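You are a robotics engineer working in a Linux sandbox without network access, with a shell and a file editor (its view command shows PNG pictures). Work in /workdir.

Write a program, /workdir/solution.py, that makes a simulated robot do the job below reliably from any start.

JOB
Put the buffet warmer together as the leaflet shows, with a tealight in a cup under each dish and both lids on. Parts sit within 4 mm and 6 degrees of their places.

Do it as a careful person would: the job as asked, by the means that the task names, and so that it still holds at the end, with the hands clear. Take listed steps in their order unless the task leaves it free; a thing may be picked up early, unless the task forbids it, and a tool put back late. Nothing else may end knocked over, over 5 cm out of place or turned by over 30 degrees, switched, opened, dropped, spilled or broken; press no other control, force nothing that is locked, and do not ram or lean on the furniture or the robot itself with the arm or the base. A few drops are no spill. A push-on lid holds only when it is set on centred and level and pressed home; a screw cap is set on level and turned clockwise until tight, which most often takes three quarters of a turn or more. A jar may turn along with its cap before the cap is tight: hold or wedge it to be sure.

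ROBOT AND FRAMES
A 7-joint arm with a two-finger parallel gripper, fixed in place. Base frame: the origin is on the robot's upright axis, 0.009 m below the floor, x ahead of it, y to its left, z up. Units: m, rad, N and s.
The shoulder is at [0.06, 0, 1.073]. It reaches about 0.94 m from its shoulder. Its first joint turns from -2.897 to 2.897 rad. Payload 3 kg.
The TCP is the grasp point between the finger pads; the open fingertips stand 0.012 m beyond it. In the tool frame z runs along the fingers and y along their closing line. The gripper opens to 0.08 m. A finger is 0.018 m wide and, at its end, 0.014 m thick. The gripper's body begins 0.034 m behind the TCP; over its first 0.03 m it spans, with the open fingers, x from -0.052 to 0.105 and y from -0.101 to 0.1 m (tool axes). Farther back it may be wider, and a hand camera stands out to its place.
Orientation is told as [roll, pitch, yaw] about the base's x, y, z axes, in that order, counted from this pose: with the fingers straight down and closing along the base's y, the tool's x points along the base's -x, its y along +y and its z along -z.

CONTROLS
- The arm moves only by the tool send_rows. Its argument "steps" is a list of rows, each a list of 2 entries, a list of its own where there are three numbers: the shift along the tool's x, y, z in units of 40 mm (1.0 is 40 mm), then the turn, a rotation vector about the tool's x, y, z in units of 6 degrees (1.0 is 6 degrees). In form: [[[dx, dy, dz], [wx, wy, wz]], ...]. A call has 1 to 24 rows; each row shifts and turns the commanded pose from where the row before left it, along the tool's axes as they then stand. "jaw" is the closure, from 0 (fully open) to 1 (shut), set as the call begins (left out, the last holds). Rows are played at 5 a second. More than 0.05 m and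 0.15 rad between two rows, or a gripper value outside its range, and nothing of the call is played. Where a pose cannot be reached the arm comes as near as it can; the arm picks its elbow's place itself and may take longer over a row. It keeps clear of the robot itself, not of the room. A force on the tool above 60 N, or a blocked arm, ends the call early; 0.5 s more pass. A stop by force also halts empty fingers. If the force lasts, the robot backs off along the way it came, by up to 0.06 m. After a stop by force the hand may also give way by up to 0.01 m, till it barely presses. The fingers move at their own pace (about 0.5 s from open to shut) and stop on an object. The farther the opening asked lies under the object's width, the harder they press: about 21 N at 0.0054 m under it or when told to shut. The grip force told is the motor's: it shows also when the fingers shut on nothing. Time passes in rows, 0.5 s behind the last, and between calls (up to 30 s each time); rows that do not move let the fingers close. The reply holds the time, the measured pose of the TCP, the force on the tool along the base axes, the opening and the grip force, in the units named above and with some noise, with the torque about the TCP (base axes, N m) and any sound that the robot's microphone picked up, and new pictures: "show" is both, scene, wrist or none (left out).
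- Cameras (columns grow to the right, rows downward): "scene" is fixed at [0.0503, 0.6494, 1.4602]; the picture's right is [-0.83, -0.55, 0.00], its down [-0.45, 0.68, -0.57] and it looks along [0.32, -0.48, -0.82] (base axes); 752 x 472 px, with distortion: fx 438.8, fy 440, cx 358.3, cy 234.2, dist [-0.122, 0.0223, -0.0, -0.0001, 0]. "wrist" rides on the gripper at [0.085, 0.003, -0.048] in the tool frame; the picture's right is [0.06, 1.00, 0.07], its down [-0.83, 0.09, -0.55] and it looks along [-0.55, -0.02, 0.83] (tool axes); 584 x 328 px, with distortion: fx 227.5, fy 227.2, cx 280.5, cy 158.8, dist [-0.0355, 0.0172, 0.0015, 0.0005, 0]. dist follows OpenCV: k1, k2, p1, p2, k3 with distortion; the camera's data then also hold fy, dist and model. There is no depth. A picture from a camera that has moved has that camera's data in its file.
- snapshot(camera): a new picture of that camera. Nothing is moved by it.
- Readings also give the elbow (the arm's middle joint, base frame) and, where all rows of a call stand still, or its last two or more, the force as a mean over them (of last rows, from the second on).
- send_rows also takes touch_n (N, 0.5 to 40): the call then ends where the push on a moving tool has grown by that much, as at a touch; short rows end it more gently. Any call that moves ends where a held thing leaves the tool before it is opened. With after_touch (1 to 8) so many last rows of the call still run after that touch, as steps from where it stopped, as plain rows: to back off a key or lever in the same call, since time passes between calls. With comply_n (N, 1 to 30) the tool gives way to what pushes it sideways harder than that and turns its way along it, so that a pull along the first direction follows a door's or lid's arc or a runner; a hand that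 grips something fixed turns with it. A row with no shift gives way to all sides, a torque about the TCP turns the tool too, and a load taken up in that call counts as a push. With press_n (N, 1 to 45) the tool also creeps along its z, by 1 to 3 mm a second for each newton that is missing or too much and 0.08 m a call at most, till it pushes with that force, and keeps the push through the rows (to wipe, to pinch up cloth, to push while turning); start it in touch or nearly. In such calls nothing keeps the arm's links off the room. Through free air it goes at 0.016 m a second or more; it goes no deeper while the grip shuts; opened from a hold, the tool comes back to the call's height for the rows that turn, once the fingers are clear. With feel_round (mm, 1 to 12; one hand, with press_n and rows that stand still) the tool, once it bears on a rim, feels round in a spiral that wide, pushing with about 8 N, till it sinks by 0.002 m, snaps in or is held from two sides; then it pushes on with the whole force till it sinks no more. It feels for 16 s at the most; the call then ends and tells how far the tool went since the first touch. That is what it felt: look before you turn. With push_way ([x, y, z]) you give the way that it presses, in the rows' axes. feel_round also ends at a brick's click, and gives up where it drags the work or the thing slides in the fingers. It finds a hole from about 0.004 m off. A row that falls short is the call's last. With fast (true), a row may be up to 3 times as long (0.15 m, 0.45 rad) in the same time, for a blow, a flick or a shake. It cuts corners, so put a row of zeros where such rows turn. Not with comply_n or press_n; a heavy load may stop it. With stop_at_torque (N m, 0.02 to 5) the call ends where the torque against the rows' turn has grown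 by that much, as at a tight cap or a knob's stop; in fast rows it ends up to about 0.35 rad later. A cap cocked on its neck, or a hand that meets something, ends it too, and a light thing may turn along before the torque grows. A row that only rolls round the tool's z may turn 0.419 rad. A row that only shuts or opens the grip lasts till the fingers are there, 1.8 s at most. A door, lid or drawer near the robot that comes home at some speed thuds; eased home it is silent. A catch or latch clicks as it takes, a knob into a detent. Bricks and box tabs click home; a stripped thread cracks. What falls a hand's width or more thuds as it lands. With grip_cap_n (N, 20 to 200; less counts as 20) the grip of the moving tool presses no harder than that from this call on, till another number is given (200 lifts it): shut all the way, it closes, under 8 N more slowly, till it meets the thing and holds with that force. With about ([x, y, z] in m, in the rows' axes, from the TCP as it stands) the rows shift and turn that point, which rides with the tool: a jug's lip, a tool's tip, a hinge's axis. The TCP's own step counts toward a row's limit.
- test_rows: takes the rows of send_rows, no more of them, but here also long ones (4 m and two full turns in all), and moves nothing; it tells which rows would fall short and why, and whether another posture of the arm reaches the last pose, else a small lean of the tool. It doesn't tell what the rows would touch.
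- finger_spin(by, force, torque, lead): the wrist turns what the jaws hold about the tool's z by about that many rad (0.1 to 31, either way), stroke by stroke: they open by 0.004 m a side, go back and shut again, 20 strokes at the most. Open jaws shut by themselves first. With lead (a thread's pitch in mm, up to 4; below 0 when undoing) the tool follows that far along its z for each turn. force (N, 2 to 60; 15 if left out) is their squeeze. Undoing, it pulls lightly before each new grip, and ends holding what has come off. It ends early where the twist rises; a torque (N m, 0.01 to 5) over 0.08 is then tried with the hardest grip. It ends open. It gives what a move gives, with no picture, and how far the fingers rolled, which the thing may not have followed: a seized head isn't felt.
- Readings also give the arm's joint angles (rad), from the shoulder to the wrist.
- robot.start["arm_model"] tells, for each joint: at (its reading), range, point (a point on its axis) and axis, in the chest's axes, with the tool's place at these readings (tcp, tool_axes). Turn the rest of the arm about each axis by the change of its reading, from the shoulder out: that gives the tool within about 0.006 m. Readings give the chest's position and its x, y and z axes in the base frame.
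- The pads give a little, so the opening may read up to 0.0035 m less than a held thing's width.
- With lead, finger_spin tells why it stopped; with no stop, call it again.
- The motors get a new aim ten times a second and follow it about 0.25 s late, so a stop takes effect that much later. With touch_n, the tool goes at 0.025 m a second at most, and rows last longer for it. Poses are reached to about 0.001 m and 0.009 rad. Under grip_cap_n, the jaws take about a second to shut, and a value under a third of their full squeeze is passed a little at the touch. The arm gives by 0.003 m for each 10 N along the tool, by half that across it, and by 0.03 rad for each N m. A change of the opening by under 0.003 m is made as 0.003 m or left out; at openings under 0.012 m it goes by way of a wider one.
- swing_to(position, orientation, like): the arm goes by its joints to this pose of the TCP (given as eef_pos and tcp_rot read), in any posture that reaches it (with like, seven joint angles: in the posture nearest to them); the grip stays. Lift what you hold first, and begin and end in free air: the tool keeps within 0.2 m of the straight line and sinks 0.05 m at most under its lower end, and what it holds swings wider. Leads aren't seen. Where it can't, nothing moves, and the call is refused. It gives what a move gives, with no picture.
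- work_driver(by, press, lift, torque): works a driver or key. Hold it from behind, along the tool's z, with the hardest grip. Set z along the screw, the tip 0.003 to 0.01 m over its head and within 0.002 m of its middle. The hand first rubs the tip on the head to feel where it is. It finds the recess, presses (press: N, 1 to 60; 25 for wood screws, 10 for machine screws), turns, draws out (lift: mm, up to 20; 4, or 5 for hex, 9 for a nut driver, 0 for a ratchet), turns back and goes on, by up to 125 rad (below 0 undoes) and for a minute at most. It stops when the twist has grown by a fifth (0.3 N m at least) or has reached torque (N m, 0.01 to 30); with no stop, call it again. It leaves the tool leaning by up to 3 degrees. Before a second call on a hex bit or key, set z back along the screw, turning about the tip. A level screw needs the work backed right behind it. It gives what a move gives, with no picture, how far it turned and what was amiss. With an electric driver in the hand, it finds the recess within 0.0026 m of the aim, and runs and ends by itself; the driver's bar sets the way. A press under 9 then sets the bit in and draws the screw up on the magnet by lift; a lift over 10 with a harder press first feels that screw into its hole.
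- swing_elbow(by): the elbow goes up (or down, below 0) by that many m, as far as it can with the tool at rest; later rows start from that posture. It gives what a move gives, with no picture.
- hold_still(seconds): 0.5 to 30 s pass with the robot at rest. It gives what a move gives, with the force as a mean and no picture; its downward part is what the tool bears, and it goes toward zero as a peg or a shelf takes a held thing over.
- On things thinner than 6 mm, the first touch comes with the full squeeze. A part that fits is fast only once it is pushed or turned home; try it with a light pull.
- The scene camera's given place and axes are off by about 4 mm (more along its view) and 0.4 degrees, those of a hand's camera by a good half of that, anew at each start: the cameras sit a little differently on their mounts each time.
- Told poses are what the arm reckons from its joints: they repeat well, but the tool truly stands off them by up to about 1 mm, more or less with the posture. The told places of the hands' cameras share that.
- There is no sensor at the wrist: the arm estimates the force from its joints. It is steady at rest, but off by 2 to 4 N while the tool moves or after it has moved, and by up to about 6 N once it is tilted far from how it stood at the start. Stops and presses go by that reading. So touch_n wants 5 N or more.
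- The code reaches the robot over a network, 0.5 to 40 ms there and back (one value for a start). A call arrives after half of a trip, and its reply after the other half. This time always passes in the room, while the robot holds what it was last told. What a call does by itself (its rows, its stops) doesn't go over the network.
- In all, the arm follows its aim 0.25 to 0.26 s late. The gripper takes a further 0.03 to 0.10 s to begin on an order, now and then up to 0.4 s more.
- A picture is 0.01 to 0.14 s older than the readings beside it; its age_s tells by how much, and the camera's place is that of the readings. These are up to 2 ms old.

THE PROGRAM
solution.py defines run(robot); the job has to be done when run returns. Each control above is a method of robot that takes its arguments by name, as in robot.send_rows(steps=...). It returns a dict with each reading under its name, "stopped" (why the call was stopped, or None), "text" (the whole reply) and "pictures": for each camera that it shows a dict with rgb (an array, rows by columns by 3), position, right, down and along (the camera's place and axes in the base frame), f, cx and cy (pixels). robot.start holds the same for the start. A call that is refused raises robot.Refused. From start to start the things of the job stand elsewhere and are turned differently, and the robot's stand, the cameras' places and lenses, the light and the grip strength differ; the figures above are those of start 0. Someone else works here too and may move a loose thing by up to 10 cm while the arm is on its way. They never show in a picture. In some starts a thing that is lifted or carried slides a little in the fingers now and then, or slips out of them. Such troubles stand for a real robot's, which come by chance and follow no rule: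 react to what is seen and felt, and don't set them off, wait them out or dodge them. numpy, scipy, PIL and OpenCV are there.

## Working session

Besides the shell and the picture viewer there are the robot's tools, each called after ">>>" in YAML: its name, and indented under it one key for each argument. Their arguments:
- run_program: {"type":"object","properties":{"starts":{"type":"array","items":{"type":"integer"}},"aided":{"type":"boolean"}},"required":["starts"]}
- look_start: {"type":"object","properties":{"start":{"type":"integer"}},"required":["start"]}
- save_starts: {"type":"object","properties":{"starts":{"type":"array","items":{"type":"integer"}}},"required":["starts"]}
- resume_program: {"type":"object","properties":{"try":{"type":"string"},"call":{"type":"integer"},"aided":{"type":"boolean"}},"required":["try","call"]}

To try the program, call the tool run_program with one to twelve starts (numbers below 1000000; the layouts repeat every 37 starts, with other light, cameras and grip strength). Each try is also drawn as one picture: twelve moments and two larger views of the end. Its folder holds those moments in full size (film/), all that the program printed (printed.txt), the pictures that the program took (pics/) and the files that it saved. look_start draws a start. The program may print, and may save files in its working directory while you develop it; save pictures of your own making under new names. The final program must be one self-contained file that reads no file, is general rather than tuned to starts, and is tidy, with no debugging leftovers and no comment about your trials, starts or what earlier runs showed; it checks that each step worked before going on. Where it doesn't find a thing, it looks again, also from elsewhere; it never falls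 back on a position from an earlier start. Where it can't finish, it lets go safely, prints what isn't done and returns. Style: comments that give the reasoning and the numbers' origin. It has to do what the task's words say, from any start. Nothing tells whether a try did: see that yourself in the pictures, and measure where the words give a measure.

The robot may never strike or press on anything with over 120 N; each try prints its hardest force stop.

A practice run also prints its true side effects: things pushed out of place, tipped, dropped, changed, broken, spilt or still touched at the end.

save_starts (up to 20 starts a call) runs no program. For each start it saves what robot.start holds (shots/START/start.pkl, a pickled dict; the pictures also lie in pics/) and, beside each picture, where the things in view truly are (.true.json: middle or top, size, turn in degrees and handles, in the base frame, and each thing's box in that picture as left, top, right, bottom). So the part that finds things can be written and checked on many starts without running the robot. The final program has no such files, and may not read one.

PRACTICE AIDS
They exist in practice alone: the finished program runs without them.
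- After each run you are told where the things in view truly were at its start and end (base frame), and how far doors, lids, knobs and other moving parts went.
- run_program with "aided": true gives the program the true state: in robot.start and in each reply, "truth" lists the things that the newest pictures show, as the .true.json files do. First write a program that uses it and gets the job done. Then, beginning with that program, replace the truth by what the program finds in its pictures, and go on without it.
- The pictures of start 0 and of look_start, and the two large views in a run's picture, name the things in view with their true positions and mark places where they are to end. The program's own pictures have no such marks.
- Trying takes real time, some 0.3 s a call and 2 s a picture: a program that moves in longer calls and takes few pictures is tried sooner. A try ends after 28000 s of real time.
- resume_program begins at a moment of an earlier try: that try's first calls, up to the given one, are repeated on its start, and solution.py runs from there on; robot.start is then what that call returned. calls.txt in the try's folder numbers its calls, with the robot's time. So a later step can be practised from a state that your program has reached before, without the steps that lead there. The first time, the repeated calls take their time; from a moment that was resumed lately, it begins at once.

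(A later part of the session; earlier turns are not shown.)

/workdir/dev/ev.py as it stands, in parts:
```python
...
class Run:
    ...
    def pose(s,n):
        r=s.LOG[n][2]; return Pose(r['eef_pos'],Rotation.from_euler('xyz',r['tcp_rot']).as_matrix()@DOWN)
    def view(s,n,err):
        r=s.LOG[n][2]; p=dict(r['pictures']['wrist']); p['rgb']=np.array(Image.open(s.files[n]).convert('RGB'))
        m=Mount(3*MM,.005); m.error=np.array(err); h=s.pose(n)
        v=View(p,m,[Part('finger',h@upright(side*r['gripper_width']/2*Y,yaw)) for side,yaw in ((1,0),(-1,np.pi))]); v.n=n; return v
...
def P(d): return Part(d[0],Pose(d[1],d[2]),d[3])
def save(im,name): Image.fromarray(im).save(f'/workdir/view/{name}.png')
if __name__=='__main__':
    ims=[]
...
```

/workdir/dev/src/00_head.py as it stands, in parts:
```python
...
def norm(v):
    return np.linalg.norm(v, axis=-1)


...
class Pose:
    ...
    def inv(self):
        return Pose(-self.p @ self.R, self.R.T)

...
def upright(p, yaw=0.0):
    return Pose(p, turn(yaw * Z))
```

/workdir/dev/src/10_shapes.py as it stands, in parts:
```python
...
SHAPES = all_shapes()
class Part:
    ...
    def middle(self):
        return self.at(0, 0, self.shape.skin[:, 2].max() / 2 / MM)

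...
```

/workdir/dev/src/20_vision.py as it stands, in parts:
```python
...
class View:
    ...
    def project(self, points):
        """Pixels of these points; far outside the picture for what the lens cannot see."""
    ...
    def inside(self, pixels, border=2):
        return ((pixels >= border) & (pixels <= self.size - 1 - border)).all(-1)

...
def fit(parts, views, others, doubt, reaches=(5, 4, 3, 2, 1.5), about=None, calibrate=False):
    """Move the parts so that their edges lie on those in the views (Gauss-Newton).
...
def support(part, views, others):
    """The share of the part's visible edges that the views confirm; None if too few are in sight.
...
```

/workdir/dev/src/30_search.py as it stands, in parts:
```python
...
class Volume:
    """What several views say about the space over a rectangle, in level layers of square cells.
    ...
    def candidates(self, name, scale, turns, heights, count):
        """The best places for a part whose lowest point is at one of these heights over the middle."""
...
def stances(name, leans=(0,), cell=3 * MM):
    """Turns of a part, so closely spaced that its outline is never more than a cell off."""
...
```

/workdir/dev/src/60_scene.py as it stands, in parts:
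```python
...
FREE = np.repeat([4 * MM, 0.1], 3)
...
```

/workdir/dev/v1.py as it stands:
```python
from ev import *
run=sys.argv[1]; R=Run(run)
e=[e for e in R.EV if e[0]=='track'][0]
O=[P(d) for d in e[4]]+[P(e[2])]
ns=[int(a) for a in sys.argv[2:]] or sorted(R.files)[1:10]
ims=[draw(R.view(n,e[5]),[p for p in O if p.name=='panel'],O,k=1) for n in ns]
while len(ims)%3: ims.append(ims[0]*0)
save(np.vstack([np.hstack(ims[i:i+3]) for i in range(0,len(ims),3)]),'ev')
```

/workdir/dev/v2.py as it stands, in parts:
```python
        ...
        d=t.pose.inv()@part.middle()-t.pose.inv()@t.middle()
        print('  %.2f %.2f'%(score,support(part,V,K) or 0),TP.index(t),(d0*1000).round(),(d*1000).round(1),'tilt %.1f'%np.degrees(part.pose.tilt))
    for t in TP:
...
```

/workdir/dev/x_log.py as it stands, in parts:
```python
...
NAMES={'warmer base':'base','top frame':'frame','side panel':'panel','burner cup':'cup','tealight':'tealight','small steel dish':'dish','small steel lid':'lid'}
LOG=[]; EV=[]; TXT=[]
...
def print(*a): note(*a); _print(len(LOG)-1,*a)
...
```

>>> run_program:
  starts: [38,40,43,44,46,48,49,50,51,52,55,56]
  aided: true

```text
start 38: the program ran to its end; ended at 35 s after 18 calls; force stops 0; side effects: none; picture: runs/013_start38/film.png
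truly, at the start (base frame, m): warmer base middle [0.422, 0.577, 0.751], turned -42.0 degrees; top frame middle [0.31, 0.436, 0.753], turned -35.0 degrees; side panel middle [0.621, 0.392, 0.798], turned 150.0 degrees; burner cup middle [0.532, 0.308, 0.754], turned 34.0 degrees; tealight middle [0.59, 0.34, 0.758], turned 152.0 degrees; small steel dish middle [0.097, 0.783, 0.771], turned 6.0 degrees; small steel lid middle [0.005, 0.664, 0.763], turned 156.0 degrees; side panel middle [0.658, 0.408, 0.798], turned 163.0 degrees; burner cup middle [0.61, 0.236, 0.754], turned 130.0 degrees; tealight middle [0.634, 0.297, 0.758], turned 45.0 degrees; small steel dish middle [0.215, 0.708, 0.771], turned 157.0 degrees; small steel lid middle [0.091, 0.577, 0.763], turned -38.0 degrees; slotted board middle [0.597, 0.35, 0.75], turned -30.0 degrees
truly, at the end (base frame, m): warmer base middle [0.422, 0.577, 0.751], turned -42.0 degrees; top frame middle [0.31, 0.436, 0.753], turned -35.0 degrees; side panel middle [0.621, 0.392, 0.798], turned 150.0 degrees; burner cup middle [0.532, 0.308, 0.754], turned 34.0 degrees; tealight middle [0.59, 0.34, 0.758], turned 152.0 degrees; small steel dish middle [0.097, 0.783, 0.771], turned 6.0 degrees; small steel lid middle [0.005, 0.664, 0.763], turned 156.0 degrees; side panel middle [0.658, 0.408, 0.798], turned 163.0 degrees; burner cup middle [0.61, 0.236, 0.754], turned 130.0 degrees; tealight middle [0.634, 0.297, 0.758], turned 45.0 degrees; small steel dish middle [0.215, 0.708, 0.771], turned 157.0 degrees; small steel lid middle [0.091, 0.577, 0.763], turned -38.0 degrees; buffet warmer leaflet middle [0.667, 0.694, 0.871], turned -50.0 degrees; slotted board middle [0.597, 0.35, 0.75], turned -30.0 degrees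; serving board middle [0.105, 0.692, 0.743], turned -44.0 degrees
[]

start 40: the program ran to its end; ended at 33 s after 18 calls; force stops 0; side effects: none; picture: runs/013_start40/film.png
truly, at the start (base frame, m): warmer base middle [0.526, 0.47, 0.754], turned -67.0 degrees; top frame middle [0.399, 0.34, 0.756], turned -57.0 degrees; side panel middle [0.678, 0.23, 0.803], turned 152.0 degrees; burner cup middle [0.516, 0.196, 0.757], turned -142.0 degrees; tealight middle [0.575, 0.224, 0.761], turned 144.0 degrees; small steel dish middle [0.234, 0.768, 0.774], turned 52.0 degrees; small steel lid middle [0.125, 0.667, 0.766], turned -169.0 degrees; side panel middle [0.706, 0.269, 0.803], turned 129.0 degrees; burner cup middle [0.641, 0.059, 0.749], turned -51.0 degrees; tealight middle [0.765, 0.16, 0.753], turned -16.0 degrees; small steel dish middle [0.35, 0.685, 0.774], turned 140.0 degrees; small steel lid middle [0.236, 0.583, 0.766], turned 144.0 degrees; serving board middle [0.236, 0.676, 0.745], turned -42.0 degrees
truly, at the end (base frame, m): warmer base middle [0.526, 0.47, 0.754], turned -67.0 degrees; top frame middle [0.399, 0.34, 0.756], turned -57.0 degrees; side panel middle [0.678, 0.23, 0.803], turned 152.0 degrees; burner cup middle [0.516, 0.196, 0.757], turned -142.0 degrees; tealight middle [0.575, 0.224, 0.761], turned 144.0 degrees; small steel dish middle [0.234, 0.768, 0.774], turned 52.0 degrees; small steel lid middle [0.125, 0.667, 0.766], turned -169.0 degrees; side panel middle [0.706, 0.269, 0.803], turned 129.0 degrees; small steel dish middle [0.35, 0.685, 0.774], turned 140.0 degrees; small steel lid middle [0.236, 0.583, 0.766], turned 144.0 degrees; buffet warmer leaflet middle [0.8, 0.58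, 0.874], turned -56.0 degrees; slotted board middle [0.628, 0.206, 0.753], turned -51.0 degrees; serving board middle [0.236, 0.676, 0.745], turned -42.0 degrees
[]

start 43: the program ran to its end; ended at 34 s after 18 calls; force stops 0; side effects: none; picture: runs/013_start43/film.png
truly, at the start (base frame, m): warmer base middle [0.49, 0.44, 0.755], turned -41.0 degrees; top frame middle [0.346, 0.361, 0.757], turned -40.0 degrees; side panel middle [0.614, 0.217, 0.801], turned 114.0 degrees; burner cup middle [0.492, 0.199, 0.757], turned 36.0 degrees; tealight middle [0.547, 0.185, 0.761], turned -113.0 degrees; small steel dish middle [0.274, 0.825, 0.772], turned 140.0 degrees; small steel lid middle [0.084, 0.649, 0.765], turned 87.0 degrees; side panel middle [0.674, 0.243, 0.801], turned 124.0 degrees; burner cup middle [0.649, 0.099, 0.75], turned 47.0 degrees; tealight middle [0.718, 0.139, 0.754], turned 166.0 degrees; small steel dish middle [0.317, 0.661, 0.774], turned 68.0 degrees; small steel lid middle [0.173, 0.539, 0.765], turned 125.0 degrees; serving board middle [0.205, 0.65, 0.746], turned -52.0 degrees
truly, at the end (base frame, m): warmer base middle [0.49, 0.44, 0.755], turned -41.0 degrees; top frame middle [0.346, 0.361, 0.757], turned -40.0 degrees; side panel middle [0.614, 0.217, 0.801], turned 114.0 degrees; burner cup middle [0.492, 0.199, 0.757], turned 36.0 degrees; tealight middle [0.547, 0.185, 0.761], turned -113.0 degrees; small steel dish middle [0.274, 0.825, 0.772], turned 140.0 degrees; small steel lid middle [0.084, 0.649, 0.765], turned 87.0 degrees; side panel middle [0.674, 0.243, 0.801], turned 124.0 degrees; burner cup middle [0.649, 0.099, 0.75], turned 47.0 degrees; tealight middle [0.718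, 0.139, 0.754], turned 166.0 degrees; small steel dish middle [0.317, 0.661, 0.774], turned 68.0 degrees; small steel lid middle [0.173, 0.539, 0.765], turned 125.0 degrees; slotted board middle [0.589, 0.2, 0.754], turned -56.0 degrees; serving board middle [0.205, 0.65, 0.746], turned -52.0 degrees
['dish']

start 44: the program ran to its end; ended at 35 s after 18 calls; force stops 0; side effects: none; picture: runs/013_start44/film.png
truly, at the start (base frame, m): warmer base middle [0.617, 0.385, 0.761], turned -50.0 degrees; top frame middle [0.475, 0.269, 0.763], turned -50.0 degrees; side panel middle [0.769, 0.179, 0.807], turned -88.0 degrees; burner cup middle [0.643, 0.147, 0.764], turned 81.0 degrees; tealight middle [0.705, 0.189, 0.767], turned -43.0 degrees; small steel dish middle [0.421, 0.707, 0.78], turned 37.0 degrees; small steel lid middle [0.484, 0.577, 0.772], turned 104.0 degrees; side panel middle [0.805, 0.233, 0.807], turned 134.0 degrees; burner cup middle [0.728, 0.09, 0.764], turned 8.0 degrees; tealight middle [0.805, 0.048, 0.76], turned 160.0 degrees; small steel dish middle [0.279, 0.635, 0.78], turned -98.0 degrees; small steel lid middle [0.364, 0.497, 0.772], turned 147.0 degrees
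truly, at the end (base frame, m): warmer base middle [0.617, 0.385, 0.761], turned -50.0 degrees; top frame middle [0.475, 0.269, 0.763], turned -50.0 degrees; side panel middle [0.769, 0.179, 0.807], turned -88.0 degrees; burner cup middle [0.643, 0.147, 0.764], turned 81.0 degrees; tealight middle [0.705, 0.189, 0.767], turned -43.0 degrees; small steel dish middle [0.421, 0.707, 0.78], turned 37.0 degrees; small steel lid middle [0.484, 0.577, 0.772], turned 104.0 degrees; side panel middle [0.805, 0.233, 0.807], turned 134.0 degrees; burner cup middle [0.728, 0.09, 0.764], turned 8.0 degrees; tealight middle [0.805, 0.048, 0.76], turned 160.0 degrees; small steel dish middle [0.279, 0.635, 0.78], turned -98.0 degrees; small steel lid middle [0.364, 0.497, 0.772], turned 147.0 degrees; buffet warmer leaflet middle [0.894, 0.514, 0.881], turned -46.0 degrees; slotted board middle [0.737, 0.153, 0.76], turned -49.0 degrees; serving board middle [0.389, 0.593, 0.752], turned -48.0 degrees
[]

start 46: the program ran to its end; ended at 35 s after 18 calls; force stops 0; side effects: none; picture: runs/013_start46/film.png
truly, at the start (base frame, m): warmer base middle [0.567, 0.477, 0.75], turned -49.0 degrees; top frame middle [0.435, 0.369, 0.752], turned 124.0 degrees; side panel middle [0.724, 0.281, 0.798], turned 133.0 degrees; burner cup middle [0.577, 0.235, 0.752], turned 41.0 degrees; tealight middle [0.682, 0.084, 0.749], turned 30.0 degrees; small steel dish middle [0.236, 0.55, 0.769], turned 71.0 degrees; small steel lid middle [0.145, 0.682, 0.761], turned -171.0 degrees; side panel middle [0.748, 0.313, 0.798], turned 133.0 degrees; burner cup middle [0.661, 0.16, 0.752], turned 144.0 degrees; tealight middle [0.634, 0.267, 0.756], turned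 79.0 degrees; small steel dish middle [0.364, 0.65, 0.769], turned -21.0 degrees; small steel lid middle [0.267, 0.769, 0.761], turned 103.0 degrees
truly, at the end (base frame, m): warmer base middle [0.567, 0.477, 0.75], turned -49.0 degrees; top frame middle [0.435, 0.369, 0.752], turned 124.0 degrees; side panel middle [0.724, 0.281, 0.798], turned 133.0 degrees; burner cup middle [0.577, 0.235, 0.752], turned 41.0 degrees; tealight middle [0.682, 0.084, 0.749], turned 30.0 degrees; small steel dish middle [0.236, 0.55, 0.769], turned 71.0 degrees; small steel lid middle [0.145, 0.682, 0.761], turned -171.0 degrees; side panel middle [0.748, 0.313, 0.798], turned 133.0 degrees; burner cup middle [0.661, 0.16, 0.752], turned 144.0 degrees; tealight middle [0.634, 0.267, 0.756], turned 79.0 degrees; small steel dish middle [0.364, 0.65, 0.769], turned -21.0 degrees; small steel lid middle [0.267, 0.769, 0.761], turned 103.0 degrees; buffet warmer leaflet middle [0.838, 0.563, 0.87], turned -61.0 degrees; slotted board middle [0.677, 0.247, 0.749], turned -47.0 degrees; serving board middle [0.274, 0.66, 0.741], turned -57.0 degrees
[]

start 48: the program ran to its end; ended at 36 s after 18 calls; force stops 0; side effects: none; picture: runs/013_start48/film.png
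truly, at the start (base frame, m): warmer base middle [0.455, 0.475, 0.755], turned -44.0 degrees; top frame middle [0.326, 0.357, 0.756], turned 146.0 degrees; side panel middle [0.616, 0.298, 0.803], turned 138.0 degrees; burner cup middle [0.481, 0.235, 0.757], turned -78.0 degrees; tealight middle [0.588, 0.268, 0.761], turned -121.0 degrees; small steel dish middle [0.109, 0.715, 0.775], turned -135.0 degrees; small steel lid middle [0.12, 0.514, 0.766], turned -49.0 degrees; side panel middle [0.656, 0.347, 0.803], turned -36.0 degrees; burner cup middle [0.721, 0.229, 0.749], turned -170.0 degrees; tealight middle [0.61, 0.135, 0.753], turned -21.0 degrees; small steel dish middle [-0.011, 0.633, 0.775], turned 103.0 degrees; small steel lid middle [0.244, 0.642, 0.766], turned 142.0 degrees; slotted board middle [0.583, 0.262, 0.753], turned -42.0 degrees
truly, at the end (base frame, m): warmer base middle [0.455, 0.475, 0.755], turned -44.0 degrees; top frame middle [0.326, 0.357, 0.756], turned 146.0 degrees; side panel middle [0.616, 0.298, 0.803], turned 138.0 degrees; burner cup middle [0.481, 0.235, 0.757], turned -78.0 degrees; tealight middle [0.588, 0.268, 0.761], turned -121.0 degrees; small steel dish middle [0.109, 0.715, 0.775], turned -135.0 degrees; small steel lid middle [0.12, 0.514, 0.766], turned -49.0 degrees; side panel middle [0.656, 0.347, 0.803], turned -36.0 degrees; tealight middle [0.61, 0.135, 0.753], turned -21.0 degrees; small steel dish middle [-0.011, 0.633, 0.775], turned 103.0 degrees; small steel lid middle [0.244, 0.642, 0.766], turned 142.0 degrees; slotted board middle [0.583, 0.262, 0.753], turned -42.0 degrees; buffet warmer leaflet middle [0.58, 0.743, 0.874], turned -24.0 degrees; serving board middle [0.14, 0.622, 0.746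], turned -40.0 degrees
[]

start 49: the program ran to its end; ended at 34 s after 18 calls; force stops 0; side effects: none; picture: runs/013_start49/film.png
truly, at the start (base frame, m): warmer base middle [0.555, 0.519, 0.763], turned -55.0 degrees; top frame middle [0.421, 0.387, 0.764], turned -57.0 degrees; side panel middle [0.703, 0.296, 0.811], turned 130.0 degrees; burner cup middle [0.545, 0.253, 0.765], turned -169.0 degrees; tealight middle [0.635, 0.278, 0.769], turned 105.0 degrees; small steel dish middle [0.373, 0.709, 0.782], turned 43.0 degrees; small steel lid middle [0.154, 0.667, 0.774], turned 25.0 degrees; side panel middle [0.715, 0.337, 0.811], turned 118.0 degrees; burner cup middle [0.691, 0.123, 0.757], turned 167.0 degrees; tealight middle [0.609, 0.179, 0.769], turned 154.0 degrees; small steel dish middle [0.282, 0.59, 0.782], turned 138.0 degrees; small steel lid middle [0.247, 0.776, 0.774], turned 140.0 degrees; serving board middle [0.268, 0.693, 0.753], turned -35.0 degrees
truly, at the end (base frame, m): warmer base middle [0.555, 0.519, 0.763], turned -55.0 degrees; top frame middle [0.421, 0.387, 0.764], turned -57.0 degrees; side panel middle [0.703, 0.296, 0.811], turned 130.0 degrees; burner cup middle [0.545, 0.253, 0.765], turned -169.0 degrees; tealight middle [0.635, 0.278, 0.769], turned 105.0 degrees; small steel dish middle [0.373, 0.709, 0.782], turned 43.0 degrees; small steel lid middle [0.154, 0.667, 0.774], turned 25.0 degrees; side panel middle [0.715, 0.337, 0.811], turned 118.0 degrees; burner cup middle [0.691, 0.123, 0.757], turned 167.0 degrees; tealight middle [0.609, 0.179, 0.769], turned 154.0 degrees; small steel dish middle [0.282, 0.59, 0.782], turned 138.0 degrees; small steel lid middle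 [0.247, 0.776, 0.774], turned 140.0 degrees; buffet warmer leaflet middle [0.752, 0.626, 0.882], turned -46.0 degrees; slotted board middle [0.665, 0.265, 0.761], turned -50.0 degrees; serving board middle [0.268, 0.693, 0.753], turned -35.0 degrees
[]

start 50: the program ran to its end; ended at 36 s after 18 calls; force stops 0; side effects: none; picture: runs/013_start50/film.png
truly, at the start (base frame, m): warmer base middle [0.551, 0.543, 0.754], turned -44.0 degrees; top frame middle [0.427, 0.441, 0.755], turned -47.0 degrees; side panel middle [0.691, 0.3, 0.8], turned -93.0 degrees; burner cup middle [0.552, 0.263, 0.756], turned 122.0 degrees; tealight middle [0.604, 0.207, 0.76], turned 16.0 degrees; small steel dish middle [0.29, 0.811, 0.772], turned 131.0 degrees; small steel lid middle [0.185, 0.719, 0.764], turned -139.0 degrees; side panel middle [0.746, 0.323, 0.8], turned 122.0 degrees; burner cup middle [0.686, 0.139, 0.748], turned -96.0 degrees; tealight middle [0.651, 0.293, 0.76], turned -3.0 degrees; small steel dish middle [0.385, 0.717, 0.772], turned -170.0 degrees; small steel lid middle [0.274, 0.631, 0.764], turned -46.0 degrees; slotted board middle [0.649, 0.278, 0.752], turned -62.0 degrees
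truly, at the end (base frame, m): warmer base middle [0.551, 0.543, 0.754], turned -44.0 degrees; top frame middle [0.427, 0.441, 0.755], turned -47.0 degrees; side panel middle [0.691, 0.3, 0.8], turned -93.0 degrees; burner cup middle [0.552, 0.263, 0.756], turned 122.0 degrees; tealight middle [0.604, 0.207, 0.76], turned 16.0 degrees; small steel dish middle [0.29, 0.811, 0.772], turned 131.0 degrees; small steel lid middle [0.185, 0.719, 0.764], turned -139.0 degrees; side panel middle [0.746, 0.323, 0.8], turned 122.0 degrees; burner cup middle [0.686, 0.139, 0.748], turned -96.0 degrees; tealight middle [0.651, 0.293, 0.76], turned -3.0 degrees; small steel dish middle [0.385, 0.717, 0.772], turned -170.0 degrees; small steel lid middle [0.274, 0.631, 0.764], turned -46.0 degrees; buffet warmer leaflet middle [0.769, 0.678, 0.874], turned -57.0 degrees; slotted board middle [0.649, 0.278, 0.752], turned -62.0 degrees; serving board middle [0.29, 0.727, 0.745], turned -52.0 degrees
[]

start 51: the program ran to its end; ended at 34 s after 18 calls; force stops 0; side effects: none; picture: runs/013_start51/film.png
truly, at the start (base frame, m): warmer base middle [0.443, 0.543, 0.757], turned -49.0 degrees; top frame middle [0.306, 0.437, 0.758], turned -50.0 degrees; side panel middle [0.623, 0.378, 0.805], turned 136.0 degrees; burner cup middle [0.588, 0.286, 0.759], turned 73.0 degrees; tealight middle [0.568, 0.337, 0.763], turned 16.0 degrees; small steel dish middle [0.133, 0.575, 0.777], turned -118.0 degrees; small steel lid middle [0.225, 0.674, 0.769], turned -139.0 degrees; side panel middle [0.656, 0.413, 0.805], turned 136.0 degrees; burner cup middle [0.656, 0.211, 0.752], turned 112.0 degrees; tealight middle [0.714, 0.286, 0.756], turned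 -29.0 degrees; small steel dish middle [0.029, 0.685, 0.777], turned 146.0 degrees; small steel lid middle [0.187, 0.81, 0.769], turned -157.0 degrees; serving board middle [0.136, 0.677, 0.748], turned -47.0 degrees
truly, at the end (base frame, m): warmer base middle [0.443, 0.543, 0.757], turned -49.0 degrees; top frame middle [0.306, 0.437, 0.758], turned -50.0 degrees; side panel middle [0.623, 0.378, 0.805], turned 136.0 degrees; burner cup middle [0.588, 0.286, 0.759], turned 73.0 degrees; tealight middle [0.568, 0.337, 0.763], turned 16.0 degrees; small steel dish middle [0.133, 0.575, 0.777], turned -118.0 degrees; small steel lid middle [0.225, 0.674, 0.769], turned -139.0 degrees; side panel middle [0.656, 0.413, 0.805], turned 136.0 degrees; burner cup middle [0.656, 0.211, 0.752], turned 112.0 degrees; tealight middle [0.714, 0.286, 0.756], turned -29.0 degrees; small steel dish middle [0.029, 0.685, 0.777], turned 146.0 degrees; small steel lid middle [0.187, 0.81, 0.769], turned -157.0 degrees; buffet warmer leaflet middle [0.625, 0.742, 0.877], turned -46.0 degrees; slotted board middle [0.589, 0.343, 0.756], turned -44.0 degrees; serving board middle [0.136, 0.677, 0.748], turned -47.0 degrees
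[]

start 52: the program ran to its end; ended at 34 s after 18 calls; force stops 0; side effects: none; picture: runs/013_start52/film.png
truly, at the start (base frame, m): warmer base middle [0.545, 0.344, 0.745], turned -54.0 degrees; top frame middle [0.412, 0.271, 0.747], turned -53.0 degrees; side panel middle [0.697, 0.141, 0.791], turned 116.0 degrees; burner cup middle [0.567, 0.141, 0.748], turned -174.0 degrees; tealight middle [0.659, -0.031, 0.744], turned -74.0 degrees; small steel dish middle [0.308, 0.722, 0.764], turned -172.0 degrees; small steel lid middle [0.176, 0.642, 0.756], turned 26.0 degrees; side panel middle [0.766, 0.157, 0.791], turned 123.0 degrees; burner cup middle [0.588, 0.048, 0.748], turned -21.0 degrees; tealight middle [0.835, -0.026, 0.744], turned 9.0 degrees; small steel dish middle [0.375, 0.565, 0.764], turned 70.0 degrees; small steel lid middle [0.231, 0.462, 0.756], turned 84.0 degrees; slotted board middle [0.67, 0.111, 0.744], turned -63.0 degrees; serving board middle [0.28, 0.564, 0.737], turned -56.0 degrees
truly, at the end (base frame, m): warmer base middle [0.545, 0.344, 0.745], turned -54.0 degrees; top frame middle [0.412, 0.271, 0.747], turned -53.0 degrees; side panel middle [0.697, 0.141, 0.791], turned 116.0 degrees; burner cup middle [0.567, 0.141, 0.748], turned -174.0 degrees; tealight middle [0.659, -0.031, 0.744], turned -74.0 degrees; small steel dish middle [0.308, 0.722, 0.764], turned -172.0 degrees; small steel lid middle [0.176, 0.642, 0.756], turned 26.0 degrees; side panel middle [0.766, 0.157, 0.791], turned 123.0 degrees; burner cup middle [0.588, 0.048, 0.748], turned -21.0 degrees; tealight middle [0.835, -0.026, 0.744], turned 9.0 degrees; small steel dish middle [0.375, 0.565, 0.764],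 turned 70.0 degrees; small steel lid middle [0.231, 0.462, 0.756], turned 84.0 degrees; buffet warmer leaflet middle [0.746, 0.542, 0.865], turned -41.0 degrees; slotted board middle [0.67, 0.111, 0.744], turned -63.0 degrees; serving board middle [0.28, 0.564, 0.737], turned -56.0 degrees
[]

start 55: the program ran to its end; ended at 34 s after 18 calls; force stops 0; side effects: none; picture: runs/013_start55/film.png
truly, at the start (base frame, m): warmer base middle [0.511, 0.477, 0.745], turned -46.0 degrees; top frame middle [0.403, 0.345, 0.747], turned -45.0 degrees; side panel middle [0.679, 0.25, 0.792], turned 118.0 degrees; burner cup middle [0.797, 0.194, 0.74], turned -168.0 degrees; tealight middle [0.592, 0.296, 0.749], turned 52.0 degrees; small steel dish middle [0.243, 0.768, 0.764], turned 143.0 degrees; small steel lid middle [0.341, 0.647, 0.756], turned -79.0 degrees; side panel middle [0.734, 0.288, 0.792], turned 103.0 degrees; burner cup middle [0.637, 0.22, 0.748], turned 146.0 degrees; tealight middle [0.71, 0.151, 0.748], turned -33.0 degrees; small steel dish middle [0.254, 0.528, 0.764], turned 52.0 degrees; small steel lid middle [0.158, 0.648, 0.756], turned -83.0 degrees; serving board middle [0.254, 0.649, 0.736], turned -44.0 degrees
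truly, at the end (base frame, m): warmer base middle [0.511, 0.477, 0.745], turned -46.0 degrees; top frame middle [0.403, 0.345, 0.747], turned -45.0 degrees; side panel middle [0.679, 0.25, 0.792], turned 118.0 degrees; burner cup middle [0.797, 0.194, 0.74], turned -168.0 degrees; tealight middle [0.592, 0.296, 0.749], turned 52.0 degrees; small steel dish middle [0.243, 0.768, 0.764], turned 143.0 degrees; small steel lid middle [0.341, 0.647, 0.756], turned -79.0 degrees; side panel middle [0.734, 0.288, 0.792], turned 103.0 degrees; burner cup middle [0.637, 0.22, 0.748], turned 146.0 degrees; tealight middle [0.71, 0.151, 0.748], turned -33.0 degrees; small steel dish middle [0.254, 0.528, 0.764], turned 52.0 degrees; small steel lid middle [0.158, 0.648, 0.756], turned -83.0 degrees; buffet warmer leaflet middle [0.719, 0.656, 0.865], turned -48.0 degrees; slotted board middle [0.659, 0.236, 0.744], turned -49.0 degrees; serving board middle [0.254, 0.649, 0.736], turned -44.0 degrees
[]

start 56: the program ran to its end; ended at 39 s after 18 calls; force stops 0; side effects: none; picture: runs/013_start56/film.png
truly, at the start (base frame, m): warmer base middle [0.586, 0.429, 0.75], turned -56.0 degrees; top frame middle [0.451, 0.314, 0.752], turned -45.0 degrees; side panel middle [0.744, 0.202, 0.796], turned 132.0 degrees; burner cup middle [0.571, 0.18, 0.751], turned -87.0 degrees; tealight middle [0.822, 0.141, 0.749], turned -18.0 degrees; small steel dish middle [0.207, 0.695, 0.769], turned 115.0 degrees; small steel lid middle [0.345, 0.718, 0.761], turned 115.0 degrees; side panel middle [0.765, 0.212, 0.796], turned 131.0 degrees; burner cup middle [0.682, 0.052, 0.752], turned 0.0 degrees; tealight middle [0.748, 0.089, 0.753], turned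 -21.0 degrees; small steel dish middle [0.437, 0.584, 0.769], turned 105.0 degrees; small steel lid middle [0.288, 0.529, 0.761], turned -152.0 degrees; slotted board middle [0.696, 0.169, 0.749], turned -51.0 degrees
truly, at the end (base frame, m): warmer base middle [0.586, 0.429, 0.75], turned -56.0 degrees; top frame middle [0.451, 0.314, 0.752], turned -45.0 degrees; side panel middle [0.744, 0.202, 0.796], turned 132.0 degrees; burner cup middle [0.571, 0.18, 0.751], turned -87.0 degrees; tealight middle [0.822, 0.141, 0.749], turned -18.0 degrees; small steel dish middle [0.207, 0.695, 0.769], turned 115.0 degrees; small steel lid middle [0.345, 0.718, 0.761], turned 115.0 degrees; side panel middle [0.765, 0.212, 0.796], turned 131.0 degrees; burner cup middle [0.682, 0.052, 0.752], turned 0.0 degrees; tealight middle [0.748, 0.089, 0.753], turned -21.0 degrees; small steel dish middle [0.437, 0.584, 0.769], turned 105.0 degrees; small steel lid middle [0.288, 0.529, 0.761], turned -152.0 degrees; buffet warmer leaflet middle [0.822, 0.506, 0.87], turned -55.0 degrees; slotted board middle [0.696, 0.169, 0.749], turned -51.0 degrees; serving board middle [0.342, 0.627, 0.742], turned -62.0 degrees
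[]
```

```bash
cd /workdir/dev; python3 t9.py $(cd ../runs; ls -d 013_*); python3 v1.py 013_start43
```

```text
start38 f 82/95 (43/36) | p 55/83 50/63 (47/13) | d 74/87 74/80 (26/47) | l 74/86 72/92 (45/40) | t 86/93 73/92 (44/54) | c 68/86 60/88 (55/60)
start40 f 84/88 (35/32) | p 55/84 48/68 (40/22) | d 71/72 56/84 (26/34) | l 76/84 59/82 (42/41) | t 76/86 75/84 (56/38) | c 72/73 64/67#3 (66/56)
start43 f 89/93 (31/39) | p 55/88 45/80 (42/45) | d 69/79 MISS (24/51) | l 88/92 74/92 (43/56) | t 83/87 61/87 (58/39) | c 80/80 62/83 (53/65)
start44 f 86/93 (36/38) | p 58/75 57/88 (45/0) | d 75/82 65/77 (22/43) | l 99/87 92/87 (44/35) | t 83/91 81/86 (56/39) | c 69/67 64/67 (62/55)
start46 f 85/93 (35/36) | p 52/86 46/71 (46/0) | d 66/81 55/87 (25/48) | l 77/89 72/92 (42/75) | t 84/93 82/90 (53/48) | c 76/88 69/88 (60/57)
start48 f 85/94 (52/39) | p 47/76 45/88 (33/31) | d 69/86 33/87 (23/46) | l 93/87 82/91 (45/76) | t 84/89 80/89 (48/35) | c 71/92 67/90 (62/52)
start49 f 82/91 (45/39) | p 51/82 45/66#5 (44/40) | d 72/80 58/75 (25/46) | l 74/93 47/91 (49/51) | t 92/91 66/86 (45/40) | c 63/85 61/86#3 (64/61)
start50 f 90/91 (49/31) | p 54/73 52/85 (47/39) | d 76/80 72/82 (25/48) | l 95/90 95/87 (43/39) | t 74/91 72/86 (52/45) | c 58/80 57/69#3 (64/61)
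start51 f 82/84 (47/39) | p 53/88 46/73 (41/36) | d 60/79 59/87 (26/39) | l 93/84 90/87 (42/39) | t 80/85 71/91 (47/36) | c 61/77 58/84#3 (62/59)
start52 f 84/94 (37/30) | p 58/93 48/78 (43/9) | d 71/78 70/88 (23/40) | l 93/90 86/91 (40/27) | t 79/88 60/93 (56/35) | c 69/79 67/77 (59/57)
start55 f 79/94 (43/35) | p 57/88 47/75 (43/12) | d 76/85 65/80 (28/42) | l 98/89 78/89 (49/61) | t 73/85 72/91 (58/33) | c 64/73 49/83#3 (61/57)
start56 f 78/92 (46/34) | p 55/74 51/56 (44/37) | d 77/79 63/77 (25/46) | l 89/87 89/91 (42/42) | t 64/89 55/87 (57/36) | c 68/73 MISS (57/54)Traceback (most recent call last):
  File "/workdir/dev/v1.py", line 3, in <module>
    e=[e for e in R.EV if e[0]=='track'][0]
      ~~~~~~~~~~~~~~~~~~~~~~~~~~~~~~~~~~^^^
IndexError: list index out of range
```

View /workdir/view/ev.png

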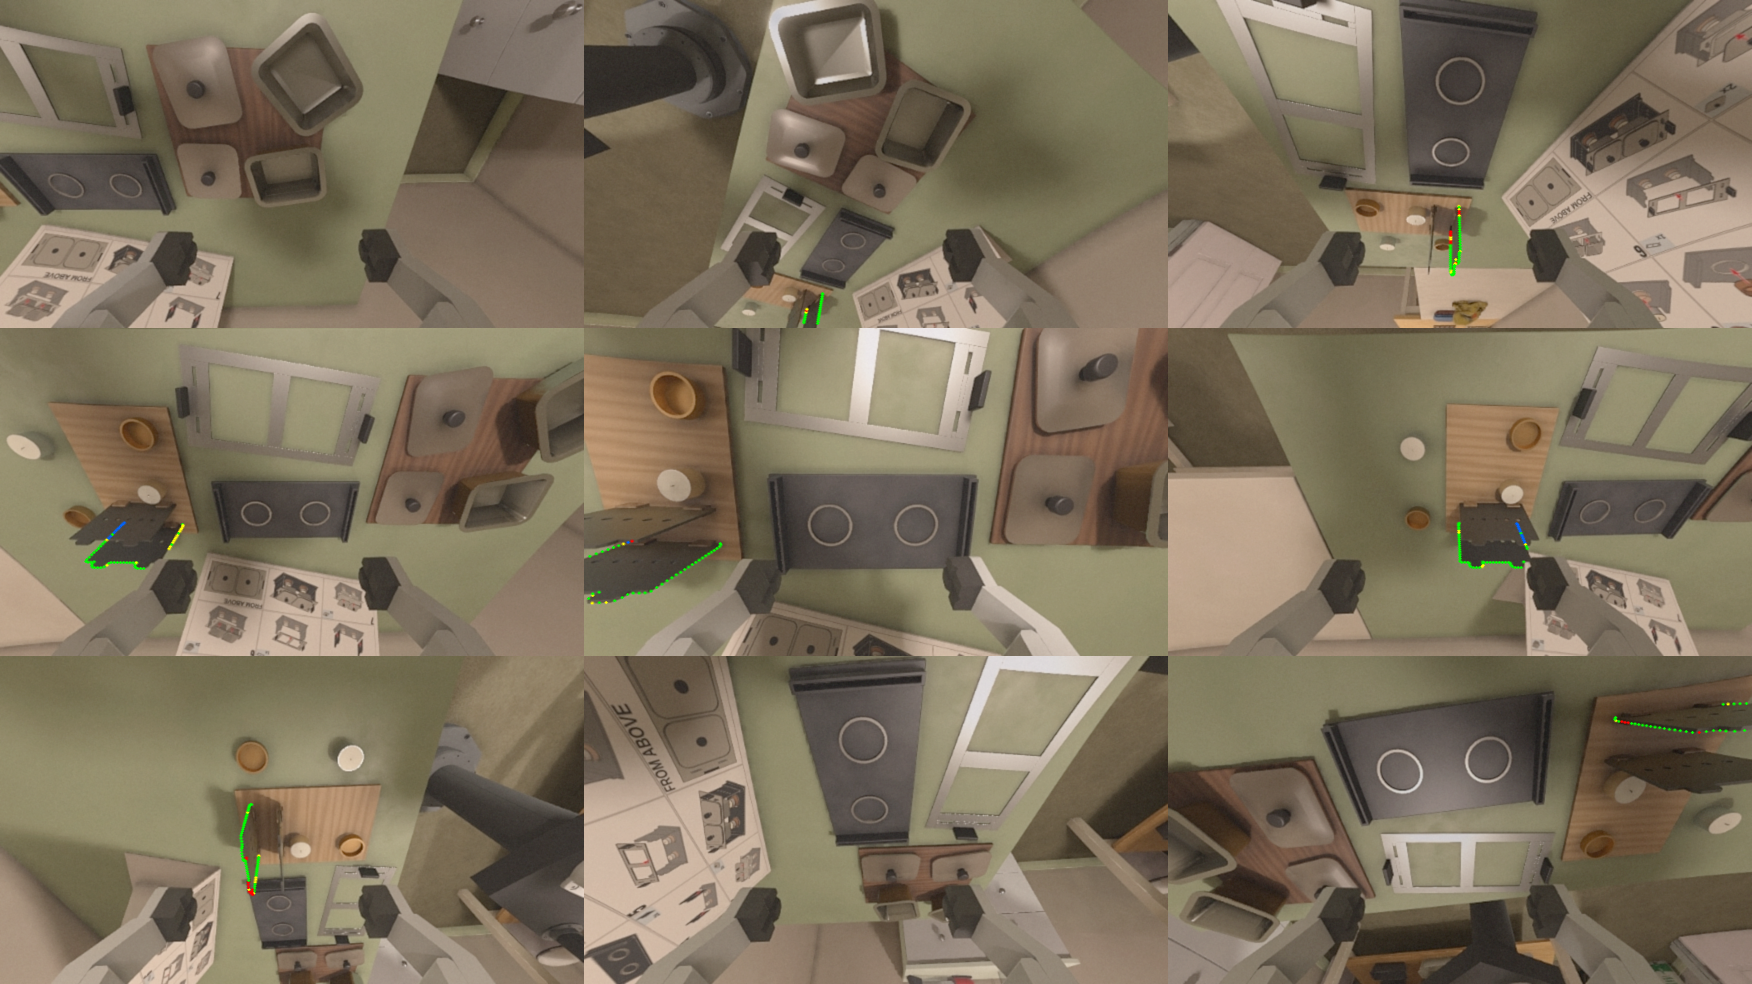

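```bash
cd /workdir/dev; sed -i "s/e\[0\]=='track'/e[0] in ('track','survey')/" v1.py; cat > v3.py <<'E'
from ev import *
name=sys.argv[1]
for run in sys.argv[2:]:
    R=Run(run)
    ns=sorted(R.files)[1:10]
    T=list({tuple(t['centre']):t for n in ns for t in R.LOG[n][2]['truth']}.values())
    e=[e for e in R.EV if e[0] in('track','survey')][0]
    O=[P(d) for d in e[4]]+[P(e[2])]
    V=[R.view(n,e[5]) for n in ns]
    base=[p for p in O if p.name=='base'][0]
    vol=Volume(V,upright(base.pose.p,base.pose.yaw),(0.7,0.35))
    K=[p for p in O if p.name!=name]
    TT=[t for t in T if NAMES.get(t['name'])==name]
    print(run,[((base.pose.inv()@t['centre']*1000).round(),t['tilt'],[int(v.inside(v.project(np.array(t['centre'])),10)) for v in V]) for t in TT])
    for k,(score,part) in enumerate(vol.candidates(name,base.scale,stances(name,(0,) if SHAPES[name].period else (0,.3)),(0,.003,.006,.009),5)):
        t=min(TT,key=lambda t:norm(t['centre']-part.middle()))
        fit([part],V,K,FREE); sh=support(part,V,K) or 0
        print('  %.2f %.2f'%(score,sh),TT.index(t),(base.pose.inv()@part.middle()*1000).round(),((part.middle()-t['centre'])*1000).round(1),'yaw %.0f tilt %.1f'%(np.degrees(part.pose.yaw),np.degrees(part.pose.tilt)))
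E
python3 v3.py cup 013_start56 013_start40 013_start44; python3 v3.py dish 013_start43 013_start48
```

```text
013_start56 [(array([-198.,  151.,   12.]), 16, [0, 1, 1, 1, 0, 1, 1, 0, 1]), (array([-366.,  131.,   13.]), 19, [0, 1, 1, 0, 0, 1, 1, 0, 1])]
  0.69 0.74 0 [-198.  151.   12.] [0.4 0.4 0.4] yaw 2 tilt 16.0
  0.58 0.55 0 [53.  1.  5.] [-15.7 292.2  -7.3] yaw 10 tilt 1.1
  0.55 0.56 0 [-52.  -0.   5.] [ 44.3 205.8  -7.5] yaw 11 tilt 2.3
  0.48 0.55 1 [-365.  131.    8.] [-0.6  1.2 -4.9] yaw -3 tilt 6.6
  0.34 0.43 1 [-373.   54.   11.] [68.  37.1 -2.2] yaw 4 tilt 30.6
013_start40 [(array([-249.,  116.,   15.]), 0, [0, 1, 1, 1, 1, 1, 1, 0, 1]), (array([-424.,   55.,    7.]), 0, [0, 0, 1, 1, 0, 1, 1, 0, 0])]
  0.72 0.73 0 [-248.  115.   15.] [ 0.5  0.5 -0.1] yaw 2 tilt 0.3
  0.67 0.54 0 [56.  1.  6.] [-13.1 325.4  -9.7] yaw -4 tilt 1.5
  0.66 0.56 0 [-56.   1.   6.] [ 30.5 222.6  -9.3] yaw 13 tilt 2.9
  0.65 0.68 1 [-423.   55.    8.] [-0.2  0.4  0.8] yaw -1 tilt 1.9
  0.47 0.29 1 [-385. -105.   10.] [131.6  98.3   3.4] yaw 0 tilt 5.1
013_start44 [(array([-199.,  135.,   14.]), 0, [0, 1, 1, 1, 1, 1, 1, 0, 1]), (array([-298.,  107.,   14.]), 0, [0, 1, 1, 1, 1, 1, 1, 0, 1])]
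  0.70 0.68 1 [-297.  106.   13.] [ 0.6  1.9 -0.5] yaw 1 tilt 2.9
  0.65 0.68 0 [-198.  134.   14.] [ 0.5  1.9 -0.4] yaw 3 tilt 3.6
  0.62 0.55 0 [54.  1.  6.] [-61.7 280.2  -8.3] yaw 13 tilt 4.2
  0.61 0.56 0 [-53.   1.   6.] [  7.6 198.8  -8.4] yaw 13 tilt 2.5
  0.57 0.32 1 [-381.   72.    6.] [ 80.6 -40.2  -7.7] yaw 2 tilt 14.0
013_start43 [(array([ 416., -146.,   28.]), 7, [1, 1, 0, 1, 0, 0, 0, 1, 0]), (array([276., -51.,  30.]), 0, [1, 1, 0, 1, 1, 0, 0, 1, 1])]
  0.69 0.79 1 [276. -52.  30.] [0.1 0.7 0.6] yaw 69 tilt 0.4
  0.43 0.53 0 [ 417. -153.   27.] [ 4.2  5.3 -0.3] yaw 49 tilt 0.9
  0.31 0.43 1 [ 312. -149.   25.] [37.7 97.5 -5. ] yaw 59 tilt 0.4
  0.26 0.46 1 [-134. -210.   23.] [ 412.8 -151.5   -7.1] yaw 127 tilt 1.2
  0.24 0.52 1 [245.  37.  32.] [-35.6 -86.8   2.3] yaw 68 tilt 1.5
013_start48 [(array([416.,  71.,  32.]), 0, [1, 1, 0, 0, 0, 0, 0, 1, 0]), (array([444., 214.,  32.]), 0, [1, 0, 0, 0, 0, 0, 0, 1, 0])]
  0.70 0.87 0 [414.  70.  32.] [ 1.8 -0.1 -0. ] yaw 45 tilt 0.1
  0.34 0.88 1 [442. 212.  32.] [ 1.8 -0.2 -0.1] yaw 103 tilt 0.1
  0.23 0.47 0 [  95. -263.   24.] [463.2  13.8  -7.9] yaw 56 tilt 0.9
  0.23 0.46 0 [  95. -250.   28.] [453.7   5.1  -4.4] yaw 65 tilt 0.6
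  0.21 0.27 0 [411. -28.  30.] [72.4 67.5 -1.7] yaw 44 tilt 1.6
```

```bash
cd /workdir/dev; cat > crops.py <<'E'
from ev import *
def crops(run,name,ns,size=70,k=4):
    R=Run(run); e=[e for e in R.EV if e[0] in('track','survey')][0]; out=[]
    for n in ns:
        if n not in R.files: continue
        v=R.view(n,e[5])
        for t in R.LOG[n][2]['truth']:
            if NAMES.get(t['name'])==name and norm(t['centre']-v.pose.p)<.27:
                c=v.project(np.array(t['centre']))
                if v.inside(c,size/2):
                    im=cv2.resize(cv2.getRectSubPix(v.rgb,(size,size),tuple(c)),None,fx=k,fy=k,interpolation=cv2.INTER_CUBIC)
                    cv2.putText(im,'%d t%d'%(n,t['tilt']),(3,14),0,.5,(255,255,0)); out.append(im)
    return out
def sheet(ims,w=6):
    while len(ims)%w: ims.append(ims[0]*0)
    save(np.vstack([np.hstack(ims[i:i+w]) for i in range(0,len(ims),w)]),'ev')
if __name__=='__main__':
    ims=crops(sys.argv[1],sys.argv[2],range(int(sys.argv[3]),int(sys.argv[4])),60,4); print(len(ims)); sheet(ims[:18])
E
python3 crops.py 012_start19 tealight 173 213
```

```text
9
```

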